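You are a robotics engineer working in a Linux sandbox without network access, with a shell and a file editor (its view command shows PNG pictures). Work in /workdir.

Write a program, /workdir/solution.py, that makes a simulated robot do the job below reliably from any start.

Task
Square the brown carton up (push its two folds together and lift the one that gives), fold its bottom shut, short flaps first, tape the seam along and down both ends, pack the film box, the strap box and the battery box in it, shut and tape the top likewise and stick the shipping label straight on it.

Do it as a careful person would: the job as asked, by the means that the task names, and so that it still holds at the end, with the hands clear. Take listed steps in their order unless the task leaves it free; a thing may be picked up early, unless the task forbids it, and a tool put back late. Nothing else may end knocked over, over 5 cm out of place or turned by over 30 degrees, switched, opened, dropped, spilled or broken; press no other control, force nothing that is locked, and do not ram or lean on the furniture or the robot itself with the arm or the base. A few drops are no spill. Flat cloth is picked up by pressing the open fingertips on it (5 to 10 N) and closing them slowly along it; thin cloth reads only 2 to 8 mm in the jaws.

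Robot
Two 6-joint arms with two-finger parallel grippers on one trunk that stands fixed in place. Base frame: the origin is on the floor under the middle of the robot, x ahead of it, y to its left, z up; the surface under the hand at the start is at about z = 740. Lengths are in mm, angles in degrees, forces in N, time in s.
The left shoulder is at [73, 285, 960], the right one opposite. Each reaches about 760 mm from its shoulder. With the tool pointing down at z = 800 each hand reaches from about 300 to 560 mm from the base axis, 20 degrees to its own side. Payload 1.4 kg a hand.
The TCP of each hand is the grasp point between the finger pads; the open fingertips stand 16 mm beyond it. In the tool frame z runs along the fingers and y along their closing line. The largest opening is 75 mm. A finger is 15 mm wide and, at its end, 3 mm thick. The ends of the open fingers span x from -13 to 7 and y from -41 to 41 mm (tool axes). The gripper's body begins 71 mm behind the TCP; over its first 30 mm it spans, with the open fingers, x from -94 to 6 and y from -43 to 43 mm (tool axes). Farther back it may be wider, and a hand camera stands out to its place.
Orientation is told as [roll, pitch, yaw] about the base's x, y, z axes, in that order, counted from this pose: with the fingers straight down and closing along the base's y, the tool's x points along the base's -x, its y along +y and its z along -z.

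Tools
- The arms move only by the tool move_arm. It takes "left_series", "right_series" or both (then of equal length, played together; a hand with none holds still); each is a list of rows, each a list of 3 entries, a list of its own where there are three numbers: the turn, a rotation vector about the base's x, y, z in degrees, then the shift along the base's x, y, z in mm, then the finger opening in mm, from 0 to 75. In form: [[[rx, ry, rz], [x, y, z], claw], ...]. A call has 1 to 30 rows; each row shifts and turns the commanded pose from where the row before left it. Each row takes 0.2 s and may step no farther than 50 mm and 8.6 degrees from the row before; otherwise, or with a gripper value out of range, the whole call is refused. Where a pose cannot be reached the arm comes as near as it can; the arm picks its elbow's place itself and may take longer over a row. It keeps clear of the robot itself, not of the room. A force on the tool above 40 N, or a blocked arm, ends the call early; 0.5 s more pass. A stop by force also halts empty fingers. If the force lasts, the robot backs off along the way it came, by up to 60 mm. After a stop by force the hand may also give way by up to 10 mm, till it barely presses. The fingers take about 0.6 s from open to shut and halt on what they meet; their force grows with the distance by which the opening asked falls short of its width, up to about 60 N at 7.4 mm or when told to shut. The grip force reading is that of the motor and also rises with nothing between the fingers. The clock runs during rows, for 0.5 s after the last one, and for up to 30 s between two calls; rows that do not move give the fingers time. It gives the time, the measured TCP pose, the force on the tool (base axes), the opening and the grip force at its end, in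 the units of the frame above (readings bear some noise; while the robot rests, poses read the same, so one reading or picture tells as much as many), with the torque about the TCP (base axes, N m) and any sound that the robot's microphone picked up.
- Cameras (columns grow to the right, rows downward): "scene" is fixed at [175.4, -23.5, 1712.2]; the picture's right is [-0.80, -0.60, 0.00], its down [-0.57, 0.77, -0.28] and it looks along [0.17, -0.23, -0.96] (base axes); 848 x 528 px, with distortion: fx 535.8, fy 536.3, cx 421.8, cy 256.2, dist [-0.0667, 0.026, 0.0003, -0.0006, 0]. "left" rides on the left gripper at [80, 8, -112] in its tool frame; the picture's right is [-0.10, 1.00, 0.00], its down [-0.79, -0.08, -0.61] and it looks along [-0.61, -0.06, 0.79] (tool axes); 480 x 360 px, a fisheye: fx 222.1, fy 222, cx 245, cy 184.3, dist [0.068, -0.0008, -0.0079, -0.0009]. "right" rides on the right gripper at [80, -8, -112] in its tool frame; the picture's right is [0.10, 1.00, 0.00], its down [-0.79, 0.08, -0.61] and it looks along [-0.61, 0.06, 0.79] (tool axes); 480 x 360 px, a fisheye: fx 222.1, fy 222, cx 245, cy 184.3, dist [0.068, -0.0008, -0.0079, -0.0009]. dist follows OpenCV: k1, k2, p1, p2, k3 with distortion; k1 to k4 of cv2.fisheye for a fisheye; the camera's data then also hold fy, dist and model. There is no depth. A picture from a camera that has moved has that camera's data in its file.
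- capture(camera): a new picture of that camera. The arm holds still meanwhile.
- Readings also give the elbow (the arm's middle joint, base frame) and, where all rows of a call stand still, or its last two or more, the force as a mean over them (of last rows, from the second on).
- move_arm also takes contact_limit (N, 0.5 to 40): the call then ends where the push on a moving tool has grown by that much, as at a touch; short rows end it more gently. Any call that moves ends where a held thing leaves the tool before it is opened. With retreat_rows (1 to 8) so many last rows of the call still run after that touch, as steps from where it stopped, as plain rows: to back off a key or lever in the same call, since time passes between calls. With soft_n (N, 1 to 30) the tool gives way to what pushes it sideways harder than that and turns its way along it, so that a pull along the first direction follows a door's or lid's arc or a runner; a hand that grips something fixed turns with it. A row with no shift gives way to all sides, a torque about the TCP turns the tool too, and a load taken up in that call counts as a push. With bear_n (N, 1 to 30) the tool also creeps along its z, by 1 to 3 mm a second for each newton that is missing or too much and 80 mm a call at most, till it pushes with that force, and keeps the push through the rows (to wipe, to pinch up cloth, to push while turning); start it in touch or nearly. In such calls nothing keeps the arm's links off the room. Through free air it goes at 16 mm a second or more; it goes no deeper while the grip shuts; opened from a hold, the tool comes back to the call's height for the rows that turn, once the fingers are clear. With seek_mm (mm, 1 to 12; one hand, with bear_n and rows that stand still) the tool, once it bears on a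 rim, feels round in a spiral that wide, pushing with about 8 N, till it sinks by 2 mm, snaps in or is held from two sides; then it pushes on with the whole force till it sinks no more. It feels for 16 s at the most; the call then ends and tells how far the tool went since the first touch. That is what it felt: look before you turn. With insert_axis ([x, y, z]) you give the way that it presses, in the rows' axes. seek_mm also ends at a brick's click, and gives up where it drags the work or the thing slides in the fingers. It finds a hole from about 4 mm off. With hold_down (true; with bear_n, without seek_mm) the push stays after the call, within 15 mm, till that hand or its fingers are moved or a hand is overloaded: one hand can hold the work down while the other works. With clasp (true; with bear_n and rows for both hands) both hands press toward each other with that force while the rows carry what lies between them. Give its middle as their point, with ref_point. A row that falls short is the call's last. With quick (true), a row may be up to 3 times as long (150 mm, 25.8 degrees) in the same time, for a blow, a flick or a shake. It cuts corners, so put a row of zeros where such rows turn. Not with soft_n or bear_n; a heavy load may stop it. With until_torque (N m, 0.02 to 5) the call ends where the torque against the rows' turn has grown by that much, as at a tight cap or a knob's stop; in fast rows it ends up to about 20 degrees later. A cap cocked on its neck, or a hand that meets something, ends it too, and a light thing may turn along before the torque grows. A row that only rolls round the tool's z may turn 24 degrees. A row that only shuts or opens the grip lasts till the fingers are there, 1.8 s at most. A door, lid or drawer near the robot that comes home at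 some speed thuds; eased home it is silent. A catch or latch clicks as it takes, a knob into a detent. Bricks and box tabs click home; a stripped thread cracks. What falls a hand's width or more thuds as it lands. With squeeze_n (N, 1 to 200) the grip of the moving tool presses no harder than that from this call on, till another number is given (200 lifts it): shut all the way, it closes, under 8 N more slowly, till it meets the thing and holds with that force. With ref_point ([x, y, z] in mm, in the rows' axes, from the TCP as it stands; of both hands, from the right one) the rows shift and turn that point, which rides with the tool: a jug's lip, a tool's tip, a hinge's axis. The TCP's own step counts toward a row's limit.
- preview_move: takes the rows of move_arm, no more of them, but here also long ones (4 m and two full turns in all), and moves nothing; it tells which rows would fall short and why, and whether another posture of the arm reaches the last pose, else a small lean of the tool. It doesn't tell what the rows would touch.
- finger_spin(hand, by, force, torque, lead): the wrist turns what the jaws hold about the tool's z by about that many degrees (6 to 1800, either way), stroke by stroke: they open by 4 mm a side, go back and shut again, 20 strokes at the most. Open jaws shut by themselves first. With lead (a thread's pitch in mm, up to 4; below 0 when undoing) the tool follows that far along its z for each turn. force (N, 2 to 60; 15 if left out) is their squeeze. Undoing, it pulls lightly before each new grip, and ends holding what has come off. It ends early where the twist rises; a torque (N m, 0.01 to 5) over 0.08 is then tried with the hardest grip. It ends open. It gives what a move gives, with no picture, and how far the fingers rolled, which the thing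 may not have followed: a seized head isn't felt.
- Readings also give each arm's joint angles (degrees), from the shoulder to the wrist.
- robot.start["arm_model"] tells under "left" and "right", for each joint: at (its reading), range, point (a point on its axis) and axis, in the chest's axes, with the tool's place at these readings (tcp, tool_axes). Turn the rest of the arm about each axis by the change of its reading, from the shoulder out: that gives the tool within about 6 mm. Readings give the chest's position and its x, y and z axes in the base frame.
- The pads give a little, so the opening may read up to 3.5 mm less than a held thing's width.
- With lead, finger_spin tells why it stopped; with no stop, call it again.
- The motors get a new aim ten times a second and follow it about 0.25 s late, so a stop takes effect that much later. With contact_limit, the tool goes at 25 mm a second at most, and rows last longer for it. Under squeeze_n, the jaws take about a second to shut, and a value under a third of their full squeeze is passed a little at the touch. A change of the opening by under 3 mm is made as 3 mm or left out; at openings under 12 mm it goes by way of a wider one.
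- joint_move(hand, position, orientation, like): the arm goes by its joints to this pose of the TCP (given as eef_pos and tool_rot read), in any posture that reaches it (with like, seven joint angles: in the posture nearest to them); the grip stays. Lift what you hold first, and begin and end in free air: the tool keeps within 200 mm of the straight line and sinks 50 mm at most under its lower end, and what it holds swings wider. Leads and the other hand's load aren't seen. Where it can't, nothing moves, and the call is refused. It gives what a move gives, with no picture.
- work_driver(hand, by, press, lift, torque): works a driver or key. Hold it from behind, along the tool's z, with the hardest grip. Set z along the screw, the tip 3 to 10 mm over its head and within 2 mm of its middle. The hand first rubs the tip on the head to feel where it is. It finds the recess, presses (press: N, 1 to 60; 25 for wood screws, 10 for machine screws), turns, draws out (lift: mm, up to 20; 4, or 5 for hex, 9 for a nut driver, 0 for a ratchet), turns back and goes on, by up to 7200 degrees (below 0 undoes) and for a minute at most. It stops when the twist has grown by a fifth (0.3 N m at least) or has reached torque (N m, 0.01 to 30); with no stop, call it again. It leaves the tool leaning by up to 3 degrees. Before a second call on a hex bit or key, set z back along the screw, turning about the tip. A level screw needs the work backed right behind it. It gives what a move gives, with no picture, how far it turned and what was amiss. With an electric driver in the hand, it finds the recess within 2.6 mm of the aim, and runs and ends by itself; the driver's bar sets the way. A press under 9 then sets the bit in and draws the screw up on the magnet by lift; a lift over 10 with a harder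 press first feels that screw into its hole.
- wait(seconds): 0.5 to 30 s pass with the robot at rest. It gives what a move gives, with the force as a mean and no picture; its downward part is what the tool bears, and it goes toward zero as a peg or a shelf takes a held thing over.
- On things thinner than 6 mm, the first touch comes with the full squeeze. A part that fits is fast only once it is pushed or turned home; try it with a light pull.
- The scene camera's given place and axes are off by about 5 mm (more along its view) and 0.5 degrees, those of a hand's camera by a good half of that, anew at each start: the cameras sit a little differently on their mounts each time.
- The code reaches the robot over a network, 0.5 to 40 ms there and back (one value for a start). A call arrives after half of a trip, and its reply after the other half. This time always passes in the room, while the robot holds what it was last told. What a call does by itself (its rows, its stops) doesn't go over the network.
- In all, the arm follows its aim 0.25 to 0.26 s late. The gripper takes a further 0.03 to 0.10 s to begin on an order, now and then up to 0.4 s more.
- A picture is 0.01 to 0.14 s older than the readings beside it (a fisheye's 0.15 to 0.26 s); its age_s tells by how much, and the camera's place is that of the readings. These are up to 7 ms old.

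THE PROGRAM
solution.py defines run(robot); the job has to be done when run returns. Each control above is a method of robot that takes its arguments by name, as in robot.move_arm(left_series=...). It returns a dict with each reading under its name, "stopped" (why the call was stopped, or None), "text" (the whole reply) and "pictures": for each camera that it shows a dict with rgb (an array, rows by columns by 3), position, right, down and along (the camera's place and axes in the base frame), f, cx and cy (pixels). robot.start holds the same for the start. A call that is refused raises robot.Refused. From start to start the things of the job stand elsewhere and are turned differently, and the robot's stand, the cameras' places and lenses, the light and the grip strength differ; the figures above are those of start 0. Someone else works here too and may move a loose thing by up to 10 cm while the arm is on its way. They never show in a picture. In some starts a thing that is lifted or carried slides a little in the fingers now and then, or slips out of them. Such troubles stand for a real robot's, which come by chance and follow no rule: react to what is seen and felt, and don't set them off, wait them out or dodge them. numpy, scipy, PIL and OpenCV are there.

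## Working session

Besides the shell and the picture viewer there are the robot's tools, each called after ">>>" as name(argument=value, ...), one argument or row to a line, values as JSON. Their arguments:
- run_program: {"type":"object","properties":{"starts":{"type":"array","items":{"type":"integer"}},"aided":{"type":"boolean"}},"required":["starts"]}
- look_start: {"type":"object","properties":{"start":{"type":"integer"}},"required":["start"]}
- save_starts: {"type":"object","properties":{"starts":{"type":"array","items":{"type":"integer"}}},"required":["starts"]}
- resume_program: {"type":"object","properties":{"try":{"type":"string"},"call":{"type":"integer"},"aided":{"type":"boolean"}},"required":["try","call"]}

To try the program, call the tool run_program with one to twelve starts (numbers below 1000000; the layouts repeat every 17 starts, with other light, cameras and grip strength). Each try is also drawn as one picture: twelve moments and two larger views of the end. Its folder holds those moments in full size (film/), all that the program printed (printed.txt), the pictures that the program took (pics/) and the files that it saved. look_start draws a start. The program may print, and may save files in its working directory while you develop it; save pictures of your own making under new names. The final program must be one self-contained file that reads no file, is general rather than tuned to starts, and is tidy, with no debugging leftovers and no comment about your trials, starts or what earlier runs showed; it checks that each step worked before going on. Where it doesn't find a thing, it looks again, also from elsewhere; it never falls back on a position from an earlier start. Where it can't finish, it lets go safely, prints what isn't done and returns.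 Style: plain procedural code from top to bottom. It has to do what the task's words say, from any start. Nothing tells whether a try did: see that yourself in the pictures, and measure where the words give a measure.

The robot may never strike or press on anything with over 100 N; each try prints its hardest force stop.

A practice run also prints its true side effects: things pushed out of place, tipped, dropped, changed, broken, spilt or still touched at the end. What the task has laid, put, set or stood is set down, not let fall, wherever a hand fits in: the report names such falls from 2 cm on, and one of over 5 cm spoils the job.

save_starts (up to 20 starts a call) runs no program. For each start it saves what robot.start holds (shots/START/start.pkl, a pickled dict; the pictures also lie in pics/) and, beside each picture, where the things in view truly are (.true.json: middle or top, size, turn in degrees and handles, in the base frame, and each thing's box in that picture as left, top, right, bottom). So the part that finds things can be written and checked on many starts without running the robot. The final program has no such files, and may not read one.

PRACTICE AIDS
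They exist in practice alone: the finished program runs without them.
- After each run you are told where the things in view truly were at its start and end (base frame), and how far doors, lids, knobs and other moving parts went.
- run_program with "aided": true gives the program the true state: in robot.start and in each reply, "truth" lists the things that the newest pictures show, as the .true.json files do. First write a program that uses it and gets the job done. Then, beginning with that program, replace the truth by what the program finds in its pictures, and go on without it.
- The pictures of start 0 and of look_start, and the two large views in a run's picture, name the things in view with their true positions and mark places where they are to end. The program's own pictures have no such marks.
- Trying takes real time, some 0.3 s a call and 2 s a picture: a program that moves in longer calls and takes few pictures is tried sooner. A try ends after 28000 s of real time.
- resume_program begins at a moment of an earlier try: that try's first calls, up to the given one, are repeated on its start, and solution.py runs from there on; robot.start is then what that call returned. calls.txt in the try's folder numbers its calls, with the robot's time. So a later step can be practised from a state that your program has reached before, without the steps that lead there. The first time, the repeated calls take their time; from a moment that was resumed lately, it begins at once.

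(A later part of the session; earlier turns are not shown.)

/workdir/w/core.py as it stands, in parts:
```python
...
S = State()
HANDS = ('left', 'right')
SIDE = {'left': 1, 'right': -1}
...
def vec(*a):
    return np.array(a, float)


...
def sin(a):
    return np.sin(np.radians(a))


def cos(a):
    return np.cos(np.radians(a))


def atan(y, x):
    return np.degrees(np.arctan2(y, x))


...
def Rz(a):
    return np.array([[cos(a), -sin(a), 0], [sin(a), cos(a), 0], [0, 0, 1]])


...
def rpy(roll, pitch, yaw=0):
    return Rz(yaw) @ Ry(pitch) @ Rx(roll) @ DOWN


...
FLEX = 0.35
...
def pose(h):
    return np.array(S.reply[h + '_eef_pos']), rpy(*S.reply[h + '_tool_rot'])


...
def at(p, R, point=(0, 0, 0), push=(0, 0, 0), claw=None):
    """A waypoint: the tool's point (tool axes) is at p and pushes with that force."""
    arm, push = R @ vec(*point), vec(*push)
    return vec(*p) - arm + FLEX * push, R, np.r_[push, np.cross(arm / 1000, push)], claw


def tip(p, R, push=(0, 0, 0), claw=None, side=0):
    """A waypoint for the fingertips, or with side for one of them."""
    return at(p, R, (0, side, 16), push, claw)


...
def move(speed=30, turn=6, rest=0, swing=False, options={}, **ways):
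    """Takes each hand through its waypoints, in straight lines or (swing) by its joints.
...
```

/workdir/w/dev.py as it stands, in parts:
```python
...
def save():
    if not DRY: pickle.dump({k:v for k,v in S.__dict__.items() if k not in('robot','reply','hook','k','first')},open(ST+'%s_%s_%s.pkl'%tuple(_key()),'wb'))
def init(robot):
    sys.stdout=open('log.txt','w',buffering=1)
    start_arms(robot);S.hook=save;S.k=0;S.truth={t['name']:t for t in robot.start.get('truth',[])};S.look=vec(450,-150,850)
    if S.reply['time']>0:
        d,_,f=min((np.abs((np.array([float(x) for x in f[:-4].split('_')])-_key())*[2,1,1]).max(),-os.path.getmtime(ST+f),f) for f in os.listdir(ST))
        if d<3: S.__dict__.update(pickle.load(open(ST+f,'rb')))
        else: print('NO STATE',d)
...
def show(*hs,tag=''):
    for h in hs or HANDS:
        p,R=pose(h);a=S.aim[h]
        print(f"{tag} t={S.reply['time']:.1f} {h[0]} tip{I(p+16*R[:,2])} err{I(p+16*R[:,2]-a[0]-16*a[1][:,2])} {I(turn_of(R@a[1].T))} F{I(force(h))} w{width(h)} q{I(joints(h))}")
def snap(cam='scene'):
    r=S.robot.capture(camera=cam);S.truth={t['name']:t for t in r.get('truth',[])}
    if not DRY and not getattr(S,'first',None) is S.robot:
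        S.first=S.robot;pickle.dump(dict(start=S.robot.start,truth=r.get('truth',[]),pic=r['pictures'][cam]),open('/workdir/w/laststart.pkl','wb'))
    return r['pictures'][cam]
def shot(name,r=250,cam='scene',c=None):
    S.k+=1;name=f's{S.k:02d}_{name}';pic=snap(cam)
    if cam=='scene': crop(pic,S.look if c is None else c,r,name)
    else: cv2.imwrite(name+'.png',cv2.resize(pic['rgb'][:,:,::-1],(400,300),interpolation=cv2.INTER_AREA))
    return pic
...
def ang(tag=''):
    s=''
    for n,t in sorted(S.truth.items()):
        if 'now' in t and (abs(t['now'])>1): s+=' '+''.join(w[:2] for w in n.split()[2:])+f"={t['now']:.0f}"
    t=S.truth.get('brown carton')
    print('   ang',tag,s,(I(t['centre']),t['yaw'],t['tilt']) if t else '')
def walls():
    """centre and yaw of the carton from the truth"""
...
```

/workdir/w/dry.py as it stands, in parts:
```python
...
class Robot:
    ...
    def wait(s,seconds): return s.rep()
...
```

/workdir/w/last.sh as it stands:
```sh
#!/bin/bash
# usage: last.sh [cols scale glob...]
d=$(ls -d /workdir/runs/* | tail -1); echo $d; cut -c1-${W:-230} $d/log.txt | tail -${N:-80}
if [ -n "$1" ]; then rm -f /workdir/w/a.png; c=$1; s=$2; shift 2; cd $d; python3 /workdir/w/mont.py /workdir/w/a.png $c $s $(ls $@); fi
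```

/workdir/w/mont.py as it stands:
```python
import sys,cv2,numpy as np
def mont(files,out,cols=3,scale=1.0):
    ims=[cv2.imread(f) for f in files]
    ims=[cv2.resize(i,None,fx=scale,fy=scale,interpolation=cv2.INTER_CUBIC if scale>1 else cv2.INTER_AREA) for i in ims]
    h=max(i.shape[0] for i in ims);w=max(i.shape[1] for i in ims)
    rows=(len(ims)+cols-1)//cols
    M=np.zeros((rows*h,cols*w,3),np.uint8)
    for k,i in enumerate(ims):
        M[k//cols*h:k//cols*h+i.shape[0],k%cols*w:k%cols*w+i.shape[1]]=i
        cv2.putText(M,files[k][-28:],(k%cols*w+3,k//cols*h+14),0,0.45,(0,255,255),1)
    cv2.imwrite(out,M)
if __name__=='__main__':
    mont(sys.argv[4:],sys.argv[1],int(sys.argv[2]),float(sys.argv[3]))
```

>>> resume_program(
  try="021_start15",
  call=51,
  aided=true,
)

```text
start 15: the program ran to its end; ended at 122 s after 11 calls; force stops 0; side effects: none; picture: runs/034_start15/film.png
truly, at the start (base frame, mm): film box middle [684.0, 59.0, 759.0], turned 25.0 degrees; brown carton inside top [466.0, -91.0, 818.0], turned -99.0 degrees; strap box middle [438.0, 132.0, 760.0], turned -30.0 degrees; battery box middle [488.0, 291.0, 755.0], turned -56.0 degrees; shipping label middle [651.0, 192.0, 815.0], turned -80.0 degrees; brown carton front bottom flap middle [422.0, -84.0, 742.0], turned to 0.0 degrees (shut 90.0, open 0.0); brown carton left bottom flap middle [432.0, -50.0, 748.0], turned to 0.0 degrees (shut 90.0, open 0.0); brown carton back bottom flap middle [398.0, -232.0, 751.0], turned to 0.0 degrees (shut 90.0, open 0.0); brown carton right bottom flap middle [397.0, -268.0, 744.0], turned to -0.0 degrees (shut 90.0, open 0.0); brown carton left wall middle [516.0, -64.0, 748.0], turned to 2.0 degrees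 (shut 90.0, open 0.0); brown carton back wall middle [486.0, -246.0, 751.0], turned to 178.0 degrees (shut 90.0, open 0.0); brown carton right wall middle [481.0, -281.0, 744.0], turned to 2.0 degrees (shut 90.0, open 0.0); brown carton left top flap middle [599.0, -77.0, 748.0], turned to 0.0 degrees (shut 90.0, open 0.0); brown carton front top flap middle [598.0, -113.0, 742.0], turned to 0.0 degrees (shut 90.0, open 0.0); label feeder middle [676.0, 196.0, 777.0], turned -80.0 degrees; brown carton back top flap middle [574.0, -261.0, 751.0], turned to 0.0 degrees (shut 90.0, open 0.0)
truly, at the end (base frame, mm): brown carton middle [360.0, -156.0, 866.0], turned -88.0 degrees; film box middle [684.0, 59.0, 759.0], turned 25.0 degrees; brown carton inside top [436.0, -154.0, 911.0], turned -88.0 degrees; strap box middle [438.0, 132.0, 760.0], turned -30.0 degrees; battery box middle [488.0, 291.0, 755.0], turned -56.0 degrees; shipping label middle [651.0, 192.0, 815.0], turned -80.0 degrees; brown carton left bottom flap middle [433.0, -81.0, 917.0], turned to 83.6 degrees (shut 90.0, open 0.0); brown carton right bottom flap middle [439.0, -229.0, 913.0], turned to 90.5 degrees (shut 90.0, open 0.0); brown carton left wall middle [433.0, -43.0, 866.0], turned to 88.8 degrees (shut 90.0, open 0.0); brown carton right wall middle [440.0, -267.0, 866.0], turned to 88.8 degrees (shut 90.0, open 0.0); brown carton front bottom flap middle [360.0, -156.0, 955.0], turned to 0.1 degrees (shut 90.0, open 0.0); brown carton back bottom flap middle [512.0, -154.0, 955.0], turned to 1.8 degrees (shut 90.0, open 0.0); brown carton left top flap middle [433.0, -44.0, 782.0], turned to 0.0 degrees (shut 90.0, open 0.0); brown carton back wall middle [513.0, -154.0, 866.0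], turned to 91.2 degrees (shut 90.0, open 0.0); brown carton right top flap middle [440.0, -267.0, 782.0], turned to -0.0 degrees (shut 90.0, open 0.0); brown carton front top flap middle [360.0, -156.0, 778.0], turned to 0.2 degrees (shut 90.0, open 0.0)
truly, parts that move: brown carton front bottom flap turns from 90 (shut) to 0 (open) degrees: 0 at the start, 0 to 0.1 on the way, 0.1 at the end; brown carton left bottom flap turns from 90 (shut) to 0 (open) degrees: 0 at the start, 0 to 140.7 on the way, 83.6 at the end; brown carton back bottom flap turns from 90 (shut) to 0 (open) degrees: 0 at the start, 0 to 1.8 on the way, 1.8 at the end; brown carton right bottom flap turns from 90 (shut) to 0 (open) degrees: -0 at the start, -0 to 152.2 on the way, 90.5 at the end; brown carton left wall turns from 90 (shut) to 0 (open) degrees: 2 at the start, 2 to 88.8 on the way, 88.8 at the end; brown carton back wall turns from 90 (shut) to 0 (open) degrees: 178 at the start, 91.2 to 178 on the way, 91.2 at the end; brown carton right wall turns from 90 (shut) to 0 (open) degrees: 2 at the start, 2 to 88.8 on the way, 88.8 at the end; brown carton left top flap turns from 90 (shut) to 0 (open) degrees: 0 at the start, 0 to 0 on the way, 0 at the end
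```

```bash
cd /workdir; w/last.sh 3 1 's*.png'; tail -2 $(ls -d runs/* | tail -1)/calls.txt
```

```text
/workdir/runs/034_start15
carton [436 -154 866] 3
 t=107.4 l tip[423 21 995] err[-1 0 -2] [0 0 0] F[-6 4 -4] w75.0 q[31 21 78 52 80 32]
 t=107.4 r tip[438 -331 996] err[-2 -2 -2] [0 0 0] F[-8 3 -4] w74.7 q[-17 22 73 74 60 -21]
 t=108.7 l tip[419 16 950] err[-5 0 -2] [0 1 0] F[1 0 3] w75.0 q[31 21 88 42 79 32]
 t=108.7 r tip[436 -325 950] err[-3 -1 -2] [1 1 0] F[6 -4 2] w74.7 q[-16 22 85 64 60 -20]
 t=111.6 l tip[425 -54 887] err[1 -12 17] [-4 -1 0] F[-1 1 6] w75.0 q[42 36 77 41 93 42]
 t=111.6 r tip[436 -261 880] err[2 6 9] [2 -1 0] F[-1 0 6] w74.7 q[-1 16 108 36 74 -3]
   ang   babofl=2 bawa=91 frtofl=-1 lebofl=113 lewa=89 ribofl=122 riwa=89 ('[363 -159 866]', -87.0, 90)
 t=119.5 l tip[426 -38 869] err[4 -24 8] [-5 -2 -1] F[4 -8 1] w75.0 q[41 35 83 36 94 40]
 t=119.5 r tip[434 -283 863] err[-1 12 1] [3 0 1] F[1 4 3] w74.9 q[-4 18 109 35 75 -7]
   ang   babofl=2 bawa=91 lebofl=141 lewa=89 ribofl=152 riwa=89 ('[360 -159 866]', -87.0, 90)
   ang   babofl=2 bawa=91 lebofl=84 lewa=89 ribofl=90 riwa=89 ('[360 -156 866]', -88.0, 90)
carton [436 -155 866] 2
61 122.5 s move_arm
62 122.5 s capture
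```

```bash
cd /workdir; cat > solution.py <<'E'
import sys; sys.path.insert(0,'/workdir/w')
from dev import *
def foldlong(c,yaw,zh):
    Z=Rz(yaw)
    def T(a,F=0,r=58,off=4):
        W={}
        for h in HANDS:
            s=-SIDE[h];n=vec(s*cos(a),0,sin(a));e=vec(-s*sin(a),0,cos(a))
            p=vec(s*75,SIDE[h]*6,zh)+r*e+(off+4)*n
            W[h]=tip(c*[1,1,0]+Z@p,rpy(-SIDE[h]*38,-25,yaw),push=-F*Z@n,claw=0)
        return W
    move(swing=True,**T(-10,r=115,off=10))
    move(speed=15,**T(0,off=25));show();shot('a')
    for a,F in ((0,1),(15,3),(30,5),(45,6),(60,7),(75,7),(90,8)):
        move(speed=8,**T(a,F),rest=1);show();snap();ang(a)
    wait(6);shot('b');ang()
    move(speed=12,**T(70,3));move(speed=12,**T(45,0,off=15));move(**T(20,r=110));shot('c');ang()
def run(robot):
    init(robot);snap()
    c,yaw=walls();S.look=c+vec(0,0,30)
    foldlong(c,yaw,917)
    walls();save()
E
python3 w/dry.py
```

```text
dry ok
```

>>> resume_program(
  try="034_start15",
  call=61,
  aided=true,
)

```text
start 15: the program ran to its end; ended at 144 s after 24 calls; force stops 0; side effects: none; picture: runs/035_start15/film.png
truly, at the start (base frame, mm): film box middle [684.0, 59.0, 759.0], turned 25.0 degrees; brown carton inside top [466.0, -91.0, 818.0], turned -99.0 degrees; strap box middle [438.0, 132.0, 760.0], turned -30.0 degrees; battery box middle [488.0, 291.0, 755.0], turned -56.0 degrees; shipping label middle [651.0, 192.0, 815.0], turned -80.0 degrees; brown carton front bottom flap middle [422.0, -84.0, 742.0], turned to 0.0 degrees (shut 90.0, open 0.0); brown carton left bottom flap middle [432.0, -50.0, 748.0], turned to 0.0 degrees (shut 90.0, open 0.0); brown carton back bottom flap middle [398.0, -232.0, 751.0], turned to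 0.0 degrees (shut 90.0, open 0.0); brown carton right bottom flap middle [397.0, -268.0, 744.0], turned to -0.0 degrees (shut 90.0, open 0.0); brown carton left wall middle [516.0, -64.0, 748.0], turned to 2.0 degrees (shut 90.0, open 0.0); brown carton back wall middle [486.0, -246.0, 751.0], turned to 178.0 degrees (shut 90.0, open 0.0); brown carton right wall middle [481.0, -281.0, 744.0], turned to 2.0 degrees (shut 90.0, open 0.0); brown carton left top flap middle [599.0, -77.0, 748.0], turned to 0.0 degrees (shut 90.0, open 0.0); brown carton front top flap middle [598.0, -113.0, 742.0], turned to 0.0 degrees (shut 90.0, open 0.0); label feeder middle [676.0, 196.0, 777.0], turned -80.0 degrees; brown carton back top flap middle [574.0, -261.0, 751.0], turned to 0.0 degrees (shut 90.0, open 0.0)
truly, at the end (base frame, mm): brown carton middle [421.0, -136.0, 866.0], turned -117.0 degrees; film box middle [684.0, 59.0, 759.0], turned 25.0 degrees; brown carton inside top [490.0, -170.0, 911.0], turned -117.0 degrees; strap box middle [438.0, 132.0, 760.0], turned -30.0 degrees; battery box middle [488.0, 291.0, 755.0], turned -56.0 degrees; shipping label middle [651.0, 192.0, 815.0], turned -80.0 degrees; brown carton front bottom flap middle [428.0, -139.0, 955.0], turned to 11.3 degrees (shut 90.0, open 0.0); brown carton back bottom flap middle [541.0, -197.0, 950.0], turned to 30.4 degrees (shut 90.0, open 0.0); brown carton right bottom flap middle [457.0, -237.0, 913.0], turned to 90.3 degrees (shut 90.0, open 0.0); brown carton left bottom flap middle [523.0, -105.0, 917.0], turned to 84.2 degrees (shut 90.0, open 0.0); brown carton back wall middle [559.0, -205.0, 866.0], turned to 90.3 degrees (shut 90.0, open 0.0); brown carton right wall middle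 [440.0, -271.0, 866.0], turned to 89.7 degrees (shut 90.0, open 0.0); brown carton left wall middle [540.0, -71.0, 866.0], turned to 89.7 degrees (shut 90.0, open 0.0); brown carton front top flap middle [421.0, -136.0, 778.0], turned to -0.9 degrees (shut 90.0, open 0.0); brown carton back top flap middle [558.0, -205.0, 778.0], turned to 1.3 degrees (shut 90.0, open 0.0); brown carton right top flap middle [440.0, -271.0, 782.0], turned to -0.0 degrees (shut 90.0, open 0.0)
truly, parts that move: brown carton front bottom flap turns from 90 (shut) to 0 (open) degrees: 0 at the start, 0 to 27.8 on the way, 11.3 at the end; brown carton left bottom flap turns from 90 (shut) to 0 (open) degrees: 0 at the start, 0 to 140.7 on the way, 84.2 at the end; brown carton back bottom flap turns from 90 (shut) to 0 (open) degrees: 0 at the start, 0 to 67.4 on the way, 30.4 at the end; brown carton right bottom flap turns from 90 (shut) to 0 (open) degrees: -0 at the start, -0 to 152.2 on the way, 90.3 at the end; brown carton left wall turns from 90 (shut) to 0 (open) degrees: 2 at the start, 2 to 91 on the way, 89.7 at the end; brown carton back wall turns from 90 (shut) to 0 (open) degrees: 178 at the start, 89 to 178 on the way, 90.3 at the end; brown carton right wall turns from 90 (shut) to 0 (open) degrees: 2 at the start, 2 to 91 on the way, 89.7 at the end; brown carton left top flap turns from 90 (shut) to 0 (open) degrees: 0 at the start, 0 to 0 on the way, 0 at the end
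```

```bash
cd /workdir; w/last.sh 3 1 's*.png'; tail -2 $(ls -d runs/* | tail -1)/calls.txt
```

```text
/workdir/runs/035_start15
carton [436 -155 866] 2
 t=125.7 l tip[328 -151 972] err[-4 2 -3] [1 0 0] F[0 -2 3] w0.0 q[54 22 88 26 86 49]
 t=125.7 r tip[535 -157 970] err[-6 1 -5] [0 2 0] F[10 0 2] w0.0 q[4 38 62 56 52 2]
 t=127.1 l tip[347 -150 973] err[-7 2 -2] [0 1 -1] F[-8 6 -3] w0.0 q[52 24 85 27 84 47]
 t=127.1 r tip[520 -157 972] err[1 1 -3] [0 1 0] F[10 0 3] w0.0 q[4 32 71 51 52 2]
   ang 0  babofl=6 batofl=1 bawa=91 frbofl=4 lebofl=84 lewa=89 ribofl=90 riwa=89 ('[354 -154 866]', -90.0, 90)
 t=128.2 l tip[363 -146 969] err[-7 5 -6] [2 0 0] F[-11 7 -1] w0.0 q[50 26 82 29 84 46]
 t=128.2 r tip[500 -159 970] err[-4 0 -5] [0 1 0] F[14 -1 3] w0.0 q[4 28 78 49 53 2]
   ang 15  babofl=16 bawa=89 frbofl=16 lebofl=84 lewa=91 ribofl=90 riwa=91 ('[351 -149 866]', -95.0, 90)
 t=129.3 l tip[372 -145 960] err[-13 5 -10] [2 1 -1] F[-14 8 0] w0.0 q[49 29 80 30 83 45]
 t=129.3 r tip[491 -163 965] err[3 -4 -5] [-1 0 -1] F[14 0 3] w0.0 q[4 24 84 45 54 2]
   ang 30  babofl=24 bawa=90 frbofl=22 lebofl=84 lewa=90 ribofl=90 riwa=90 ('[354 -147 866]', -97.0, 90)
 t=130.4 l tip[371 -147 948] err[-27 4 -14] [3 4 -2] F[-12 4 1] w0.0 q[49 31 78 31 80 44]
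 t=130.4 r tip[485 -164 962] err[11 -5 0] [-1 -3 -1] F[13 -1 5] w0.0 q[4 21 90 40 54 2]
   ang 45  babofl=31 batofl=1 bawa=90 frbofl=28 lebofl=84 lewa=90 ribofl=90 riwa=90 ('[355 -147 866]', -97.0, 90)
 t=131.6 l tip[390 -139 930] err[-19 11 -21] [3 4 -2] F[-8 6 3] w0.0 q[46 34 78 30 79 42]
 t=131.6 r tip[458 -168 941] err[-7 -8 -10] [-2 1 0] F[6 -1 3] w0.0 q[4 19 96 41 55 1]
   ang 60  babofl=67 batofl=4 bawa=92 frbofl=26 frtofl=-2 lebofl=88 lewa=88 ribofl=90 riwa=88 ('[387 -140 866]', -103.0, 90)
 t=132.7 l tip[407 -133 924] err[-9 17 -13] [4 1 0] F[-4 2 11] w0.0 q[46 35 78 28 82 41]
 t=132.7 r tip[452 -172 921] err[-5 -12 -16] [-4 1 -1] F[9 0 4] w0.0 q[4 19 100 37 56 1]
   ang 75  babofl=32 batofl=2 bawa=91 frbofl=20 frtofl=-2 lebofl=84 lewa=89 ribofl=90 riwa=89 ('[408 -133 866]', -110.0, 90)
 t=133.8 l tip[403 -137 912] err[-16 13 -10] [4 2 -2] F[-3 3 14] w0.0 q[46 36 79 26 80 40]
 t=133.8 r tip[464 -177 915] err[10 -16 -7] [-4 -2 -2] F[5 -2 11] w0.0 q[3 19 102 32 57 1]
   ang 90  babofl=30 batofl=2 bawa=90 frbofl=26 frtofl=-3 lebofl=84 lewa=90 ribofl=90 riwa=90 ('[410 -134 866]', -111.0, 90)
   ang   babofl=30 batofl=3 bawa=90 frbofl=26 frtofl=-3 lebofl=84 lewa=90 ribofl=90 riwa=90 ('[410 -134 866]', -111.0, 90)
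   ang   babofl=30 batofl=1 bawa=90 frbofl=11 lebofl=84 lewa=90 ribofl=90 riwa=90 ('[421 -136 866]', -117.0, 90)
carton [490 -171 866] -27
84 144.1 s move_arm
85 144.1 s capture
```

View /workdir/w/a.png

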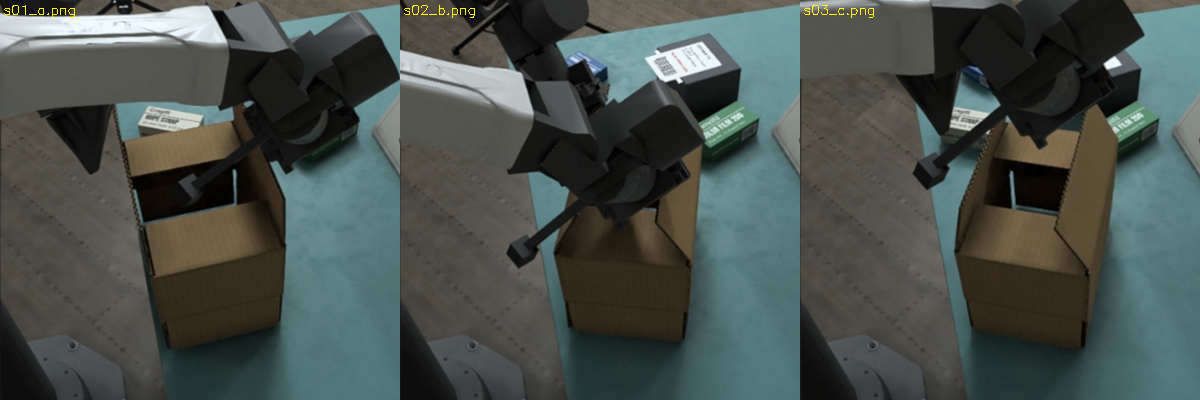

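```bash
cd /workdir; cat > solution.py <<'E'
import sys; sys.path.insert(0,'/workdir/w')
from dev import *
def foldlong(c,yaw,zh):
    Z=Rz(yaw);o=c*[1,1,0]
    PT=dict(left=(-13,0,16),right=(7,0,16))
    def T(x,z,H=0,V=0):
        return {h:at(o+Z@vec(-SIDE[h]*(79-x),0 if h=='left' else 6,zh+z),rpy(-SIDE[h]*38,-12 if h=='left' else -28,yaw),PT[h],Z@vec(SIDE[h]*H,0,-V),0) for h in HANDS}
    def gap():
        P={h:pose(h)[0]+pose(h)[1]@vec(*PT[h]) for h in HANDS};return (Z.T@(P['right']-P['left']))[0]
    move(swing=True,**T(-30,115))
    move(speed=15,**T(-25,58));show();shot('a')
    move(speed=10,**T(5,58,2,1));show();snap();ang()
    for H in (5,7,9,11):
        move(speed=8,**T(32,53,H,2),rest=1);show();snap();ang(H);print(gap())
        if gap()<94+8-2*FLEX*H: break
    for x,z,H,V in ((44,42,4,4),(52,28,3,6),(56,10,1,7)):
        move(speed=8,**T(x,z,H,V),rest=1);show();snap();ang()
    wait(6);shot('b');ang()
    move(speed=12,**T(48,30,1,2));move(speed=12,**T(25,55));move(**T(0,110));shot('c');ang()
def run(robot):
    init(robot);snap()
    c,yaw=walls();S.look=c+vec(0,0,30)
    foldlong(c,yaw,917)
    walls();save()
E
python3 w/dry.py
```

```text
dry ok
```

>>> resume_program(
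  try="034_start15",
  call=61,
  aided=true,
)

```text
start 15: the program ran to its end; ended at 142 s after 20 calls; force stops 0; side effects: none; picture: runs/036_start15/film.png
truly, at the start (base frame, mm): film box middle [684.0, 59.0, 759.0], turned 25.0 degrees; brown carton inside top [466.0, -91.0, 818.0], turned -99.0 degrees; strap box middle [438.0, 132.0, 760.0], turned -30.0 degrees; battery box middle [488.0, 291.0, 755.0], turned -56.0 degrees; shipping label middle [651.0, 192.0, 815.0], turned -80.0 degrees; brown carton front bottom flap middle [422.0, -84.0, 742.0], turned to 0.0 degrees (shut 90.0, open 0.0); brown carton left bottom flap middle [432.0, -50.0, 748.0], turned to 0.0 degrees (shut 90.0, open 0.0); brown carton back bottom flap middle [398.0, -232.0, 751.0], turned to 0.0 degrees (shut 90.0, open 0.0); brown carton right bottom flap middle [397.0, -268.0, 744.0], turned to -0.0 degrees (shut 90.0, open 0.0); brown carton left wall middle [516.0, -64.0, 748.0], turned to 2.0 degrees (shut 90.0, open 0.0); brown carton back wall middle [486.0, -246.0, 751.0], turned to 178.0 degrees (shut 90.0, open 0.0); brown carton right wall middle [481.0, -281.0, 744.0], turned to 2.0 degrees (shut 90.0, open 0.0); brown carton left top flap middle [599.0, -77.0, 748.0], turned to 0.0 degrees (shut 90.0, open 0.0); brown carton front top flap middle [598.0, -113.0, 742.0], turned to 0.0 degrees (shut 90.0, open 0.0); label feeder middle [676.0, 196.0, 777.0], turned -80.0 degrees; brown carton back top flap middle [574.0, -261.0, 751.0], turned to 0.0 degrees (shut 90.0, open 0.0)
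truly, at the end (base frame, mm): brown carton middle [352.0, -141.0, 866.0], turned -98.0 degrees; film box middle [684.0, 59.0, 759.0], turned 25.0 degrees; brown carton inside top [428.0, -152.0, 911.0], turned -98.0 degrees; strap box middle [438.0, 132.0, 760.0], turned -30.0 degrees; battery box middle [488.0, 291.0, 755.0], turned -56.0 degrees; shipping label middle [651.0, 192.0, 815.0], turned -80.0 degrees; brown carton front bottom flap middle [370.0, -144.0, 951.0], turned to 27.7 degrees (shut 90.0, open 0.0); brown carton back bottom flap middle [493.0, -160.0, 953.0], turned to 18.6 degrees (shut 90.0, open 0.0); brown carton right bottom flap middle [418.0, -224.0, 913.0], turned to 90.3 degrees (shut 90.0, open 0.0); brown carton left bottom flap middle [439.0, -78.0, 917.0], turned to 83.6 degrees (shut 90.0, open 0.0); brown carton back wall middle [505.0, -161.0, 866.0], turned to 89.7 degrees (shut 90.0, open 0.0); brown carton right wall middle [413.0, -262.0, 866.0], turned to 90.3 degrees (shut 90.0, open 0.0); brown carton left wall middle [444.0, -40.0, 866.0], turned to 90.3 degrees (shut 90.0, open 0.0); brown carton front top flap middle [352.0, -141.0, 778.0], turned to 0.1 degrees (shut 90.0, open 0.0); brown carton back top flap middle [504.0, -161.0, 778.0], turned to 1.2 degrees (shut 90.0, open 0.0); brown carton right top flap middle [413.0, -262.0, 782.0], turned to -0.0 degrees (shut 90.0, open 0.0)
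truly, parts that move: brown carton front bottom flap turns from 90 (shut) to 0 (open) degrees: 0 at the start, 0 to 50.6 on the way, 27.7 at the end; brown carton left bottom flap turns from 90 (shut) to 0 (open) degrees: 0 at the start, 0 to 86.6 on the way, 83.6 at the end; brown carton back bottom flap turns from 90 (shut) to 0 (open) degrees: 0 at the start, 0 to 39.9 on the way, 18.6 at the end; brown carton right bottom flap turns from 90 (shut) to 0 (open) degrees: -0 at the start, -0 to 90.5 on the way, 90.3 at the end; brown carton left wall turns from 90 (shut) to 0 (open) degrees: 2 at the start, 2 to 90.5 on the way, 90.3 at the end; brown carton back wall turns from 90 (shut) to 0 (open) degrees: 178 at the start, 89.5 to 178 on the way, 89.7 at the end; brown carton right wall turns from 90 (shut) to 0 (open) degrees: 2 at the start, 2 to 90.5 on the way, 90.3 at the end; brown carton left top flap turns from 90 (shut) to 0 (open) degrees: 0 at the start, 0 to 0 on the way, 0 at the end
```

```bash
cd /workdir; w/last.sh 3 1 's*.png'; tail -2 $(ls -d runs/* | tail -1)/calls.txt
```

```text
/workdir/runs/036_start15
carton [436 -155 866] 2
 t=125.7 l tip[315 -157 972] err[-5 1 -1] [0 0 0] F[0 -1 3] w0.0 q[52 27 80 36 77 54]
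 t=125.7 r tip[541 -144 972] err[-5 1 -6] [0 2 0] F[9 0 3] w0.0 q[5 37 64 51 53 4]
 t=127.1 l tip[347 -155 969] err[-4 3 -3] [1 0 0] F[-10 6 -2] w0.0 q[49 31 74 38 76 52]
 t=127.1 r tip[516 -146 972] err[0 1 -6] [0 1 0] F[11 0 2] w0.0 q[5 29 76 45 53 4]
   ang   babofl=10 batofl=1 bawa=91 frbofl=9 lebofl=84 lewa=89 ribofl=90 riwa=89 ('[356 -156 866]', -89.0, 90)
 t=128.6 l tip[377 -152 966] err[-1 4 0] [1 0 1] F[-12 6 1] w0.0 q[47 36 66 42 75 50]
 t=128.6 r tip[488 -149 967] err[0 -2 -5] [0 1 0] F[14 -1 3] w0.0 q[5 22 88 41 53 4]
   ang 5  babofl=23 bawa=90 frbofl=32 lebofl=84 lewa=90 ribofl=90 riwa=90 ('[348 -148 866]', -96.0, 90)
91.74610105035097
 t=129.9 l tip[376 -154 954] err[-15 2 -1] [1 2 -1] F[-14 8 2] w0.0 q[46 39 65 42 71 49]
 t=129.9 r tip[481 -150 963] err[5 -2 2] [0 -2 0] F[12 1 5] w0.0 q[6 19 94 36 54 4]
   ang   babofl=30 bawa=90 frbofl=40 lebofl=85 lewa=90 ribofl=90 riwa=90 ('[348 -148 866]', -96.0, 90)
 t=131.2 l tip[369 -153 937] err[-28 3 -4] [1 5 -3] F[-6 0 9] w0.0 q[46 40 66 42 69 48]
 t=131.2 r tip[480 -153 951] err[12 -5 5] [-2 -4 0] F[10 -1 7] w0.0 q[6 17 98 31 56 3]
   ang   babofl=40 batofl=3 bawa=90 frbofl=47 frtofl=-2 lebofl=86 lewa=90 ribofl=90 riwa=90 ('[351 -148 866]', -96.0, 90)
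 t=132.6 l tip[363 -160 928] err[-38 -4 6] [-1 6 -4] F[-7 4 13] w0.0 q[46 41 68 38 67 48]
 t=132.6 r tip[494 -156 937] err[29 -8 10] [-2 -8 -1] F[4 0 9] w0.0 q[6 18 101 24 57 3]
   ang   babofl=37 batofl=4 bawa=90 frbofl=50 frtofl=-3 lebofl=87 lewa=90 ribofl=90 riwa=90 ('[352 -149 866]', -96.0, 90)
   ang   babofl=37 batofl=4 bawa=90 frbofl=51 frtofl=-3 lebofl=87 lewa=90 ribofl=90 riwa=90 ('[352 -149 866]', -96.0, 90)
   ang   babofl=19 batofl=1 bawa=90 frbofl=28 lebofl=84 lewa=90 ribofl=90 riwa=90 ('[352 -141 866]', -98.0, 90)
carton [428 -151 866] -8
80 142.4 s move_arm
81 142.4 s capture
```

View /workdir/w/a.png

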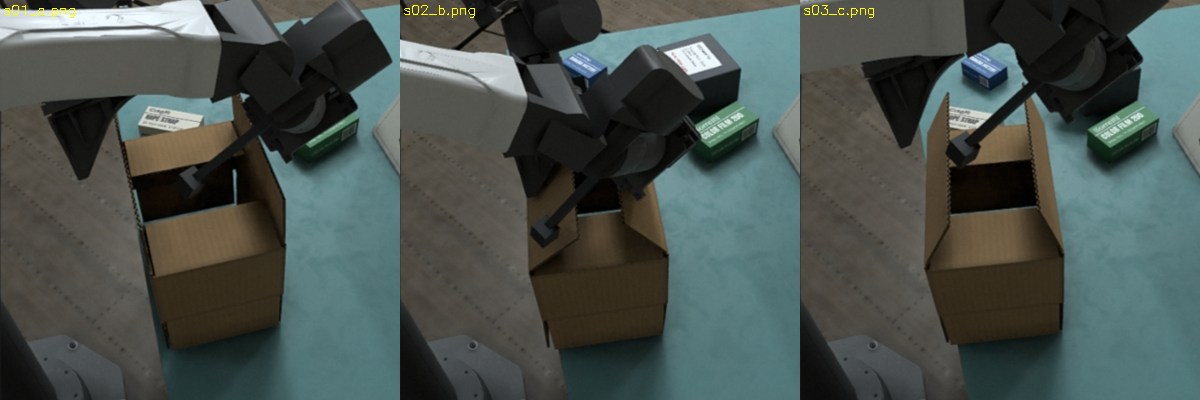

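```bash
cd /workdir; cat > solution.py <<'E'
import sys; sys.path.insert(0,'/workdir/w')
from dev import *
def foldlong(c,yaw,zh):
    Z=Rz(yaw);o=c*[1,1,0]
    PT=dict(left=(-11,0,16),right=(5,0,16))
    def T(a,F=0,r=60,off=5):
        x,z=r*sin(a)-off*cos(a),r*cos(a)+off*sin(a);b=min(a-5,75)
        return {h:at(o+Z@vec(-SIDE[h]*(75-x),0 if h=='left' else 10*max(cos(2*a),0),zh+z),rpy(-SIDE[h]*38,-12 if h=='left' else -28,yaw),PT[h],F*Z@vec(SIDE[h]*cos(b),0,-sin(b)),0) for h in HANDS}
    def angle():
        P={h:Z.T@(pose(h)[0]+pose(h)[1]@vec(*PT[h])-FLEX*S.aim[h][2][:3]) for h in HANDS}
        x,z=75-(P['right'][0]-P['left'][0])/2,(P['right'][2]+P['left'][2])/2-zh
        return atan(x,z)+5,np.hypot(x,z)
    move(swing=True,**T(0,r=115,off=35))
    move(speed=15,**T(0,off=28));show();shot('a')
    a,F=-5,2
    for k in range(14):
        want=min(a+14,86)
        move(speed=8,**T(want,F),rest=1);a,r=angle();snap();ang(f'{want:.0f} F={F:.1f} a={a:.0f} r={r:.0f}')
        F=np.clip(F+.25*(want-a)+.3,2,14)
        if a>78: break
    show();wait(6);shot('b');ang()
    move(speed=12,**T(60,2));move(speed=12,**T(35,off=10));move(**T(15,r=115,off=20));shot('c');ang()
def run(robot):
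    init(robot);snap()
    c,yaw=walls();S.look=c+vec(0,0,30)
    foldlong(c,yaw,917)
    walls();save()
E
python3 w/dry.py
```

```text
dry ok
```

>>> resume_program(
  try="034_start15",
  call=61,
  aided=true,
)

```text
start 15: the program ran to its end; ended at 159 s after 38 calls; force stops 0; side effects: none; picture: runs/037_start15/film.png
truly, at the start (base frame, mm): film box middle [684.0, 59.0, 759.0], turned 25.0 degrees; brown carton inside top [466.0, -91.0, 818.0], turned -99.0 degrees; strap box middle [438.0, 132.0, 760.0], turned -30.0 degrees; battery box middle [488.0, 291.0, 755.0], turned -56.0 degrees; shipping label middle [651.0, 192.0, 815.0], turned -80.0 degrees; brown carton front bottom flap middle [422.0, -84.0, 742.0], turned to 0.0 degrees (shut 90.0, open 0.0); brown carton left bottom flap middle [432.0, -50.0, 748.0], turned to 0.0 degrees (shut 90.0, open 0.0); brown carton back bottom flap middle [398.0, -232.0, 751.0], turned to 0.0 degrees (shut 90.0, open 0.0); brown carton right bottom flap middle [397.0, -268.0, 744.0], turned to -0.0 degrees (shut 90.0, open 0.0); brown carton left wall middle [516.0, -64.0, 748.0], turned to 2.0 degrees (shut 90.0, open 0.0); brown carton back wall middle [486.0, -246.0, 751.0], turned to 178.0 degrees (shut 90.0, open 0.0); brown carton right wall middle [481.0, -281.0, 744.0], turned to 2.0 degrees (shut 90.0, open 0.0); brown carton left top flap middle [599.0, -77.0, 748.0], turned to 0.0 degrees (shut 90.0, open 0.0); brown carton front top flap middle [598.0, -113.0, 742.0], turned to 0.0 degrees (shut 90.0, open 0.0); label feeder middle [676.0, 196.0, 777.0], turned -80.0 degrees; brown carton back top flap middle [574.0, -261.0, 751.0], turned to 0.0 degrees (shut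 90.0, open 0.0)
truly, at the end (base frame, mm): brown carton middle [330.0, -146.0, 866.0], turned -101.0 degrees; film box middle [684.0, 59.0, 759.0], turned 25.0 degrees; brown carton inside top [406.0, -161.0, 911.0], turned -101.0 degrees; strap box middle [438.0, 132.0, 760.0], turned -30.0 degrees; battery box middle [488.0, 291.0, 755.0], turned -56.0 degrees; shipping label middle [651.0, 192.0, 815.0], turned -80.0 degrees; brown carton front bottom flap middle [358.0, -152.0, 943.0], turned to 47.3 degrees (shut 90.0, open 0.0); brown carton back bottom flap middle [469.0, -167.0, 953.0], turned to 20.3 degrees (shut 90.0, open 0.0); brown carton left bottom flap middle [421.0, -86.0, 915.0], turned to 87.8 degrees (shut 90.0, open 0.0); brown carton right bottom flap middle [391.0, -230.0, 913.0], turned to 90.3 degrees (shut 90.0, open 0.0); brown carton back wall middle [482.0, -169.0, 866.0], turned to 87.8 degrees (shut 90.0, open 0.0); brown carton left wall middle [427.0, -48.0, 866.0], turned to 92.2 degrees (shut 90.0, open 0.0); brown carton right wall middle [385.0, -268.0, 866.0], turned to 92.2 degrees (shut 90.0, open 0.0); brown carton front top flap middle [331.0, -147.0, 778.0], turned to 1.5 degrees (shut 90.0, open 0.0); brown carton back top flap middle [482.0, -169.0, 778.0], turned to 0.1 degrees (shut 90.0, open 0.0); brown carton left top flap middle [427.0, -48.0, 782.0], turned to 0.0 degrees (shut 90.0, open 0.0)
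truly, parts that move: brown carton front bottom flap turns from 90 (shut) to 0 (open) degrees: 0 at the start, 0 to 83.4 on the way, 47.3 at the end; brown carton left bottom flap turns from 90 (shut) to 0 (open) degrees: 0 at the start, 0 to 89.3 on the way, 87.8 at the end; brown carton back bottom flap turns from 90 (shut) to 0 (open) degrees: 0 at the start, 0 to 39.6 on the way, 20.3 at the end; brown carton right bottom flap turns from 90 (shut) to 0 (open) degrees: -0 at the start, -0 to 90.5 on the way, 90.3 at the end; brown carton left wall turns from 90 (shut) to 0 (open) degrees: 2 at the start, 2 to 92.4 on the way, 92.2 at the end; brown carton back wall turns from 90 (shut) to 0 (open) degrees: 178 at the start, 87.6 to 178 on the way, 87.8 at the end; brown carton right wall turns from 90 (shut) to 0 (open) degrees: 2 at the start, 2 to 92.4 on the way, 92.2 at the end; brown carton left top flap turns from 90 (shut) to 0 (open) degrees: 0 at the start, 0 to 0 on the way, 0 at the end
```

```bash
cd /workdir; w/last.sh 3 1 's*.png'; tail -2 $(ls -d runs/* | tail -1)/calls.txt
```

```text
/workdir/runs/037_start15
carton [436 -155 866] 2
 t=125.7 l tip[318 -157 974] err[-4 1 -1] [0 0 0] F[0 -1 3] w0.0 q[52 28 79 36 76 54]
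 t=125.7 r tip[538 -141 974] err[-5 0 -5] [0 2 0] F[9 0 3] w0.0 q[6 36 65 51 54 4]
   ang 9 F=2.0 a=5 r=58  babofl=11 batofl=1 bawa=91 frbofl=10 lebofl=84 lewa=89 ribofl=90 riwa=89 ('[354 -156 866]', -89.0, 89)
   ang 19 F=3.3 a=16 r=56  babofl=17 batofl=1 bawa=89 frbofl=18 lebofl=84 lewa=91 ribofl=90 riwa=91 ('[349 -156 866]', -92.0, 90)
   ang 30 F=4.3 a=28 r=55  babofl=22 bawa=90 frbofl=30 lebofl=84 lewa=90 ribofl=90 riwa=90 ('[346 -154 866]', -94.0, 90)
   ang 42 F=5.3 a=40 r=57  babofl=28 bawa=90 frbofl=44 lebofl=86 lewa=90 ribofl=90 riwa=90 ('[346 -154 866]', -95.0, 90)
   ang 54 F=5.9 a=51 r=56  babofl=31 bawa=91 frbofl=61 frtofl=2 lebofl=88 lewa=89 ribofl=90 riwa=89 ('[342 -154 866]', -94.0, 90)
   ang 65 F=7.0 a=67 r=49  babofl=38 batofl=-2 bawa=92 frbofl=78 frtofl=4 lebofl=89 lewa=88 ribofl=90 riwa=88 ('[337 -154 866]', -93.0, 90)
   ang 81 F=6.7 a=70 r=46  babofl=38 batofl=2 bawa=92 frbofl=78 lebofl=89 lewa=88 ribofl=90 riwa=88 ('[341 -154 866]', -93.0, 90)
   ang 84 F=9.9 a=72 r=44  babofl=38 batofl=2 bawa=92 frbofl=78 lebofl=89 lewa=88 ribofl=90 riwa=88 ('[342 -154 866]', -93.0, 90)
STOP stopped in row 2 (right hand): the arm was blocked (hand on something outside); the commanded pose is now the measured one
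   ang 86 F=13.2 a=73 r=41  babofl=38 batofl=4 bawa=91 frbofl=79 frtofl=-1 lebofl=89 lewa=89 ribofl=90 riwa=89 ('[344 -155 866]', -93.0, 90)
STOP stopped in row 7 (right hand): the arm was blocked (hand on something outside); the commanded pose is now the measured one
   ang 86 F=14.0 a=76 r=38  babofl=39 batofl=6 bawa=90 frbofl=83 frtofl=-2 lebofl=89 lewa=90 ribofl=90 riwa=90 ('[351 -155 866]', -94.0, 90)
STOP stopped in row 7 (right hand): the arm was blocked (hand on something outside); the commanded pose is now the measured one
   ang 86 F=14.0 a=76 r=38  babofl=40 batofl=4 bawa=90 frbofl=83 lebofl=89 lewa=90 ribofl=90 riwa=90 ('[350 -155 866]', -95.0, 90)
STOP stopped in row 7 (right hand): the arm was blocked (hand on something outside); the commanded pose is now the measured one
   ang 86 F=14.0 a=78 r=37  babofl=40 batofl=4 bawa=90 frbofl=83 frtofl=-1 lebofl=89 lewa=90 ribofl=90 riwa=90 ('[350 -156 866]', -95.0, 90)
STOP stopped in row 7 (right hand): the arm was blocked (hand on something outside); the commanded pose is now the measured one
   ang 86 F=14.0 a=77 r=37  babofl=39 batofl=3 bawa=89 frbofl=83 lebofl=89 lewa=91 ribofl=90 riwa=91 ('[350 -156 866]', -95.0, 90)
STOP stopped in row 7 (right hand): the arm was blocked (hand on something outside); the commanded pose is now the measured one
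   ang 86 F=14.0 a=77 r=37  babofl=39 batofl=3 bawa=89 frbofl=83 lebofl=89 lewa=91 ribofl=90 riwa=91 ('[349 -156 866]', -96.0, 90)
 t=148.9 l tip[403 -155 926] err[0 0 0] [0 0 0] F[-1 2 3] w0.0 q[44 43 64 38 72 46]
 t=148.9 r tip[498 -165 931] err[0 0 0] [0 0 0] F[1 0 2] w0.0 q[5 17 105 19 58 2]
   ang   babofl=38 batofl=2 bawa=88 frbofl=81 lebofl=89 lewa=92 ribofl=90 riwa=92 ('[349 -156 866]', -96.0, 90)
   ang   babofl=20 bawa=88 frbofl=47 frtofl=2 lebofl=88 lewa=92 ribofl=90 riwa=92 ('[330 -146 866]', -101.0, 90)
carton [406 -158 866] -11
98 158.9 s move_arm
99 158.9 s capture
```

View /workdir/w/a.png

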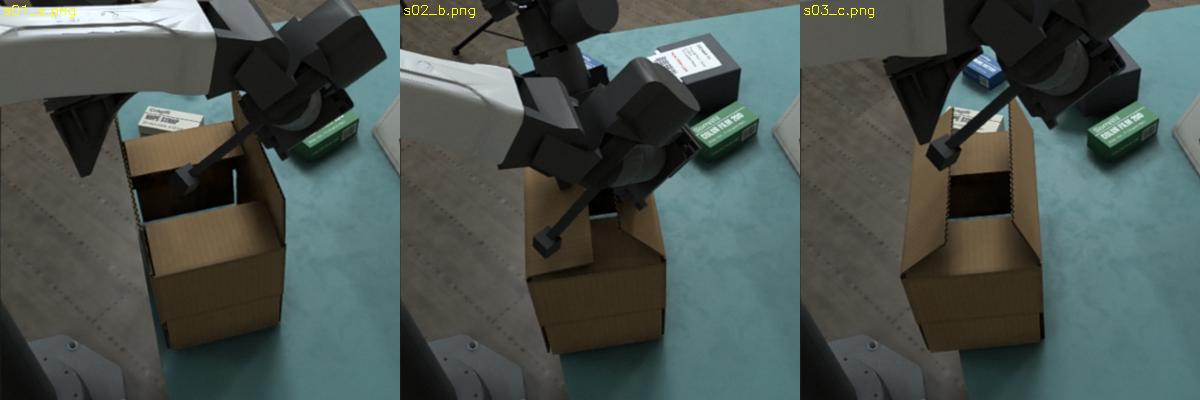

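```bash
cd /workdir
cat > solution.py <<'E'
import sys; sys.path.insert(0,'/workdir/w')
from dev import *
def foldlong(c,yaw,zh):
    Z=Rz(yaw);o=c*[1,1,0]
    def T(a,N=0,up=0):
        W={}
        for h,side,y,head,dip in (('left',-1,45,-35,np.interp(a,(15,50),(-12,3))),('right',1,-70,42,np.interp(a,(15,50),(15,12)))):
            s=np.interp(a,(0,85),(45,20) if h=='left' else (25,25))
            e=vec(side*(77-75*sin(a)),y,zh+75*cos(a)+4*sin(a)+up)
            W[h]=at(o+Z@e,rpy(0,dip-90,yaw+head),(7,0,16-s),(0,0,-N),0)
        return W
    move(swing=True,**T(0,up=60))
    move(speed=15,**T(-3,up=10));show();shot('a')
    for a,N in ((0,3),(20,6),(40,8),(60,8),(80,8)):
        move(speed=8,**T(a,N),rest=1);show();snap();ang(a)
    wait(6);shot('b');ang()
    move(speed=12,**T(60,2));move(speed=12,**T(45,up=15));move(**T(45,up=80));shot('c');ang()
def run(robot):
    init(robot);snap()
    c,yaw=walls();S.look=c+vec(0,0,30)
    foldlong(c,yaw,917)
    walls();save()
E
python3 w/dry.py; grep -E ' [lr] tip' /tmp/dry/log.txt | cut -c1-120 | sed -n '1,2p;11,12p'
```

```text
dry ok
 t=128.1 l tip[390 -136 1018] err[0 0 0] [0 0 0] F[-1 0 -4] w0.0 q[63 27 126 -77 119 -7]
 t=128.1 r tip[538 -204 1002] err[0 0 0] [0 0 0] F[-8 3 -5] w0.0 q[-3 9 119 -16 45 -15]
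 t=135.2 l tip[450 -122 937] err[0 0 0] [0 0 0] F[-1 0 -4] w0.0 q[53 32 120 -59 110 1]
 t=135.2 r tip[461 -207 933] err[0 0 0] [0 0 0] F[-8 3 -5] w0.0 q[-5 4 147 -44 43 -13]
```

>>> resume_program(
  try="034_start15",
  call=61,
  aided=true,
)

```text
start 15: the program ran to its end; ended at 147 s after 20 calls; force stops 0; side effects: none; picture: runs/038_start15/film.png
truly, at the start (base frame, mm): film box middle [684.0, 59.0, 759.0], turned 25.0 degrees; brown carton inside top [466.0, -91.0, 818.0], turned -99.0 degrees; strap box middle [438.0, 132.0, 760.0], turned -30.0 degrees; battery box middle [488.0, 291.0, 755.0], turned -56.0 degrees; shipping label middle [651.0, 192.0, 815.0], turned -80.0 degrees; brown carton front bottom flap middle [422.0, -84.0, 742.0], turned to 0.0 degrees (shut 90.0, open 0.0); brown carton left bottom flap middle [432.0, -50.0, 748.0], turned to 0.0 degrees (shut 90.0, open 0.0); brown carton back bottom flap middle [398.0, -232.0, 751.0], turned to 0.0 degrees (shut 90.0, open 0.0); brown carton right bottom flap middle [397.0, -268.0, 744.0], turned to -0.0 degrees (shut 90.0, open 0.0); brown carton left wall middle [516.0, -64.0, 748.0], turned to 2.0 degrees (shut 90.0, open 0.0); brown carton back wall middle [486.0, -246.0, 751.0], turned to 178.0 degrees (shut 90.0, open 0.0); brown carton right wall middle [481.0, -281.0, 744.0], turned to 2.0 degrees (shut 90.0, open 0.0); brown carton left top flap middle [599.0, -77.0, 748.0], turned to 0.0 degrees (shut 90.0, open 0.0); brown carton front top flap middle [598.0, -113.0, 742.0], turned to 0.0 degrees (shut 90.0, open 0.0); label feeder middle [676.0, 196.0, 777.0], turned -80.0 degrees; brown carton back top flap middle [574.0, -261.0, 751.0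], turned to 0.0 degrees (shut 90.0, open 0.0)
truly, at the end (base frame, mm): brown carton middle [356.0, -153.0, 866.0], turned -88.0 degrees; film box middle [684.0, 59.0, 759.0], turned 25.0 degrees; brown carton inside top [433.0, -149.0, 911.0], turned -88.0 degrees; strap box middle [438.0, 132.0, 760.0], turned -30.0 degrees; battery box middle [488.0, 291.0, 755.0], turned -56.0 degrees; shipping label middle [651.0, 192.0, 815.0], turned -80.0 degrees; brown carton front bottom flap middle [384.0, -151.0, 942.0], turned to 48.4 degrees (shut 90.0, open 0.0); brown carton back bottom flap middle [481.0, -153.0, 943.0], turned to 48.2 degrees (shut 90.0, open 0.0); brown carton left bottom flap middle [428.0, -79.0, 914.0], turned to 88.6 degrees (shut 90.0, open 0.0); brown carton right bottom flap middle [437.0, -226.0, 913.0], turned to 90.5 degrees (shut 90.0, open 0.0); brown carton left wall middle [428.0, -41.0, 866.0], turned to 87.6 degrees (shut 90.0, open 0.0); brown carton right wall middle [437.0, -264.0, 866.0], turned to 87.6 degrees (shut 90.0, open 0.0); brown carton back wall middle [510.0, -152.0, 866.0], turned to 92.4 degrees (shut 90.0, open 0.0); brown carton left top flap middle [428.0, -41.0, 782.0], turned to 0.0 degrees (shut 90.0, open 0.0); brown carton front top flap middle [357.0, -152.0, 778.0], turned to 2.0 degrees (shut 90.0, open 0.0); brown carton right top flap middle [437.0, -264.0, 782.0], turned to -0.0 degrees (shut 90.0, open 0.0)
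truly, parts that move: brown carton front bottom flap turns from 90 (shut) to 0 (open) degrees: 0 at the start, 0 to 86.9 on the way, 48.4 at the end; brown carton left bottom flap turns from 90 (shut) to 0 (open) degrees: 0 at the start, 0 to 89.6 on the way, 88.6 at the end; brown carton back bottom flap turns from 90 (shut) to 0 (open) degrees: 0 at the start, 0 to 87 on the way, 48.2 at the end; brown carton right bottom flap turns from 90 (shut) to 0 (open) degrees: -0 at the start, -0 to 90.5 on the way, 90.5 at the end; brown carton left wall turns from 90 (shut) to 0 (open) degrees: 2 at the start, 2 to 89.9 on the way, 87.6 at the end; brown carton back wall turns from 90 (shut) to 0 (open) degrees: 178 at the start, 90.1 to 178 on the way, 92.4 at the end; brown carton right wall turns from 90 (shut) to 0 (open) degrees: 2 at the start, 2 to 89.9 on the way, 87.6 at the end; brown carton left top flap turns from 90 (shut) to 0 (open) degrees: 0 at the start, 0 to 0 on the way, 0 at the end
```

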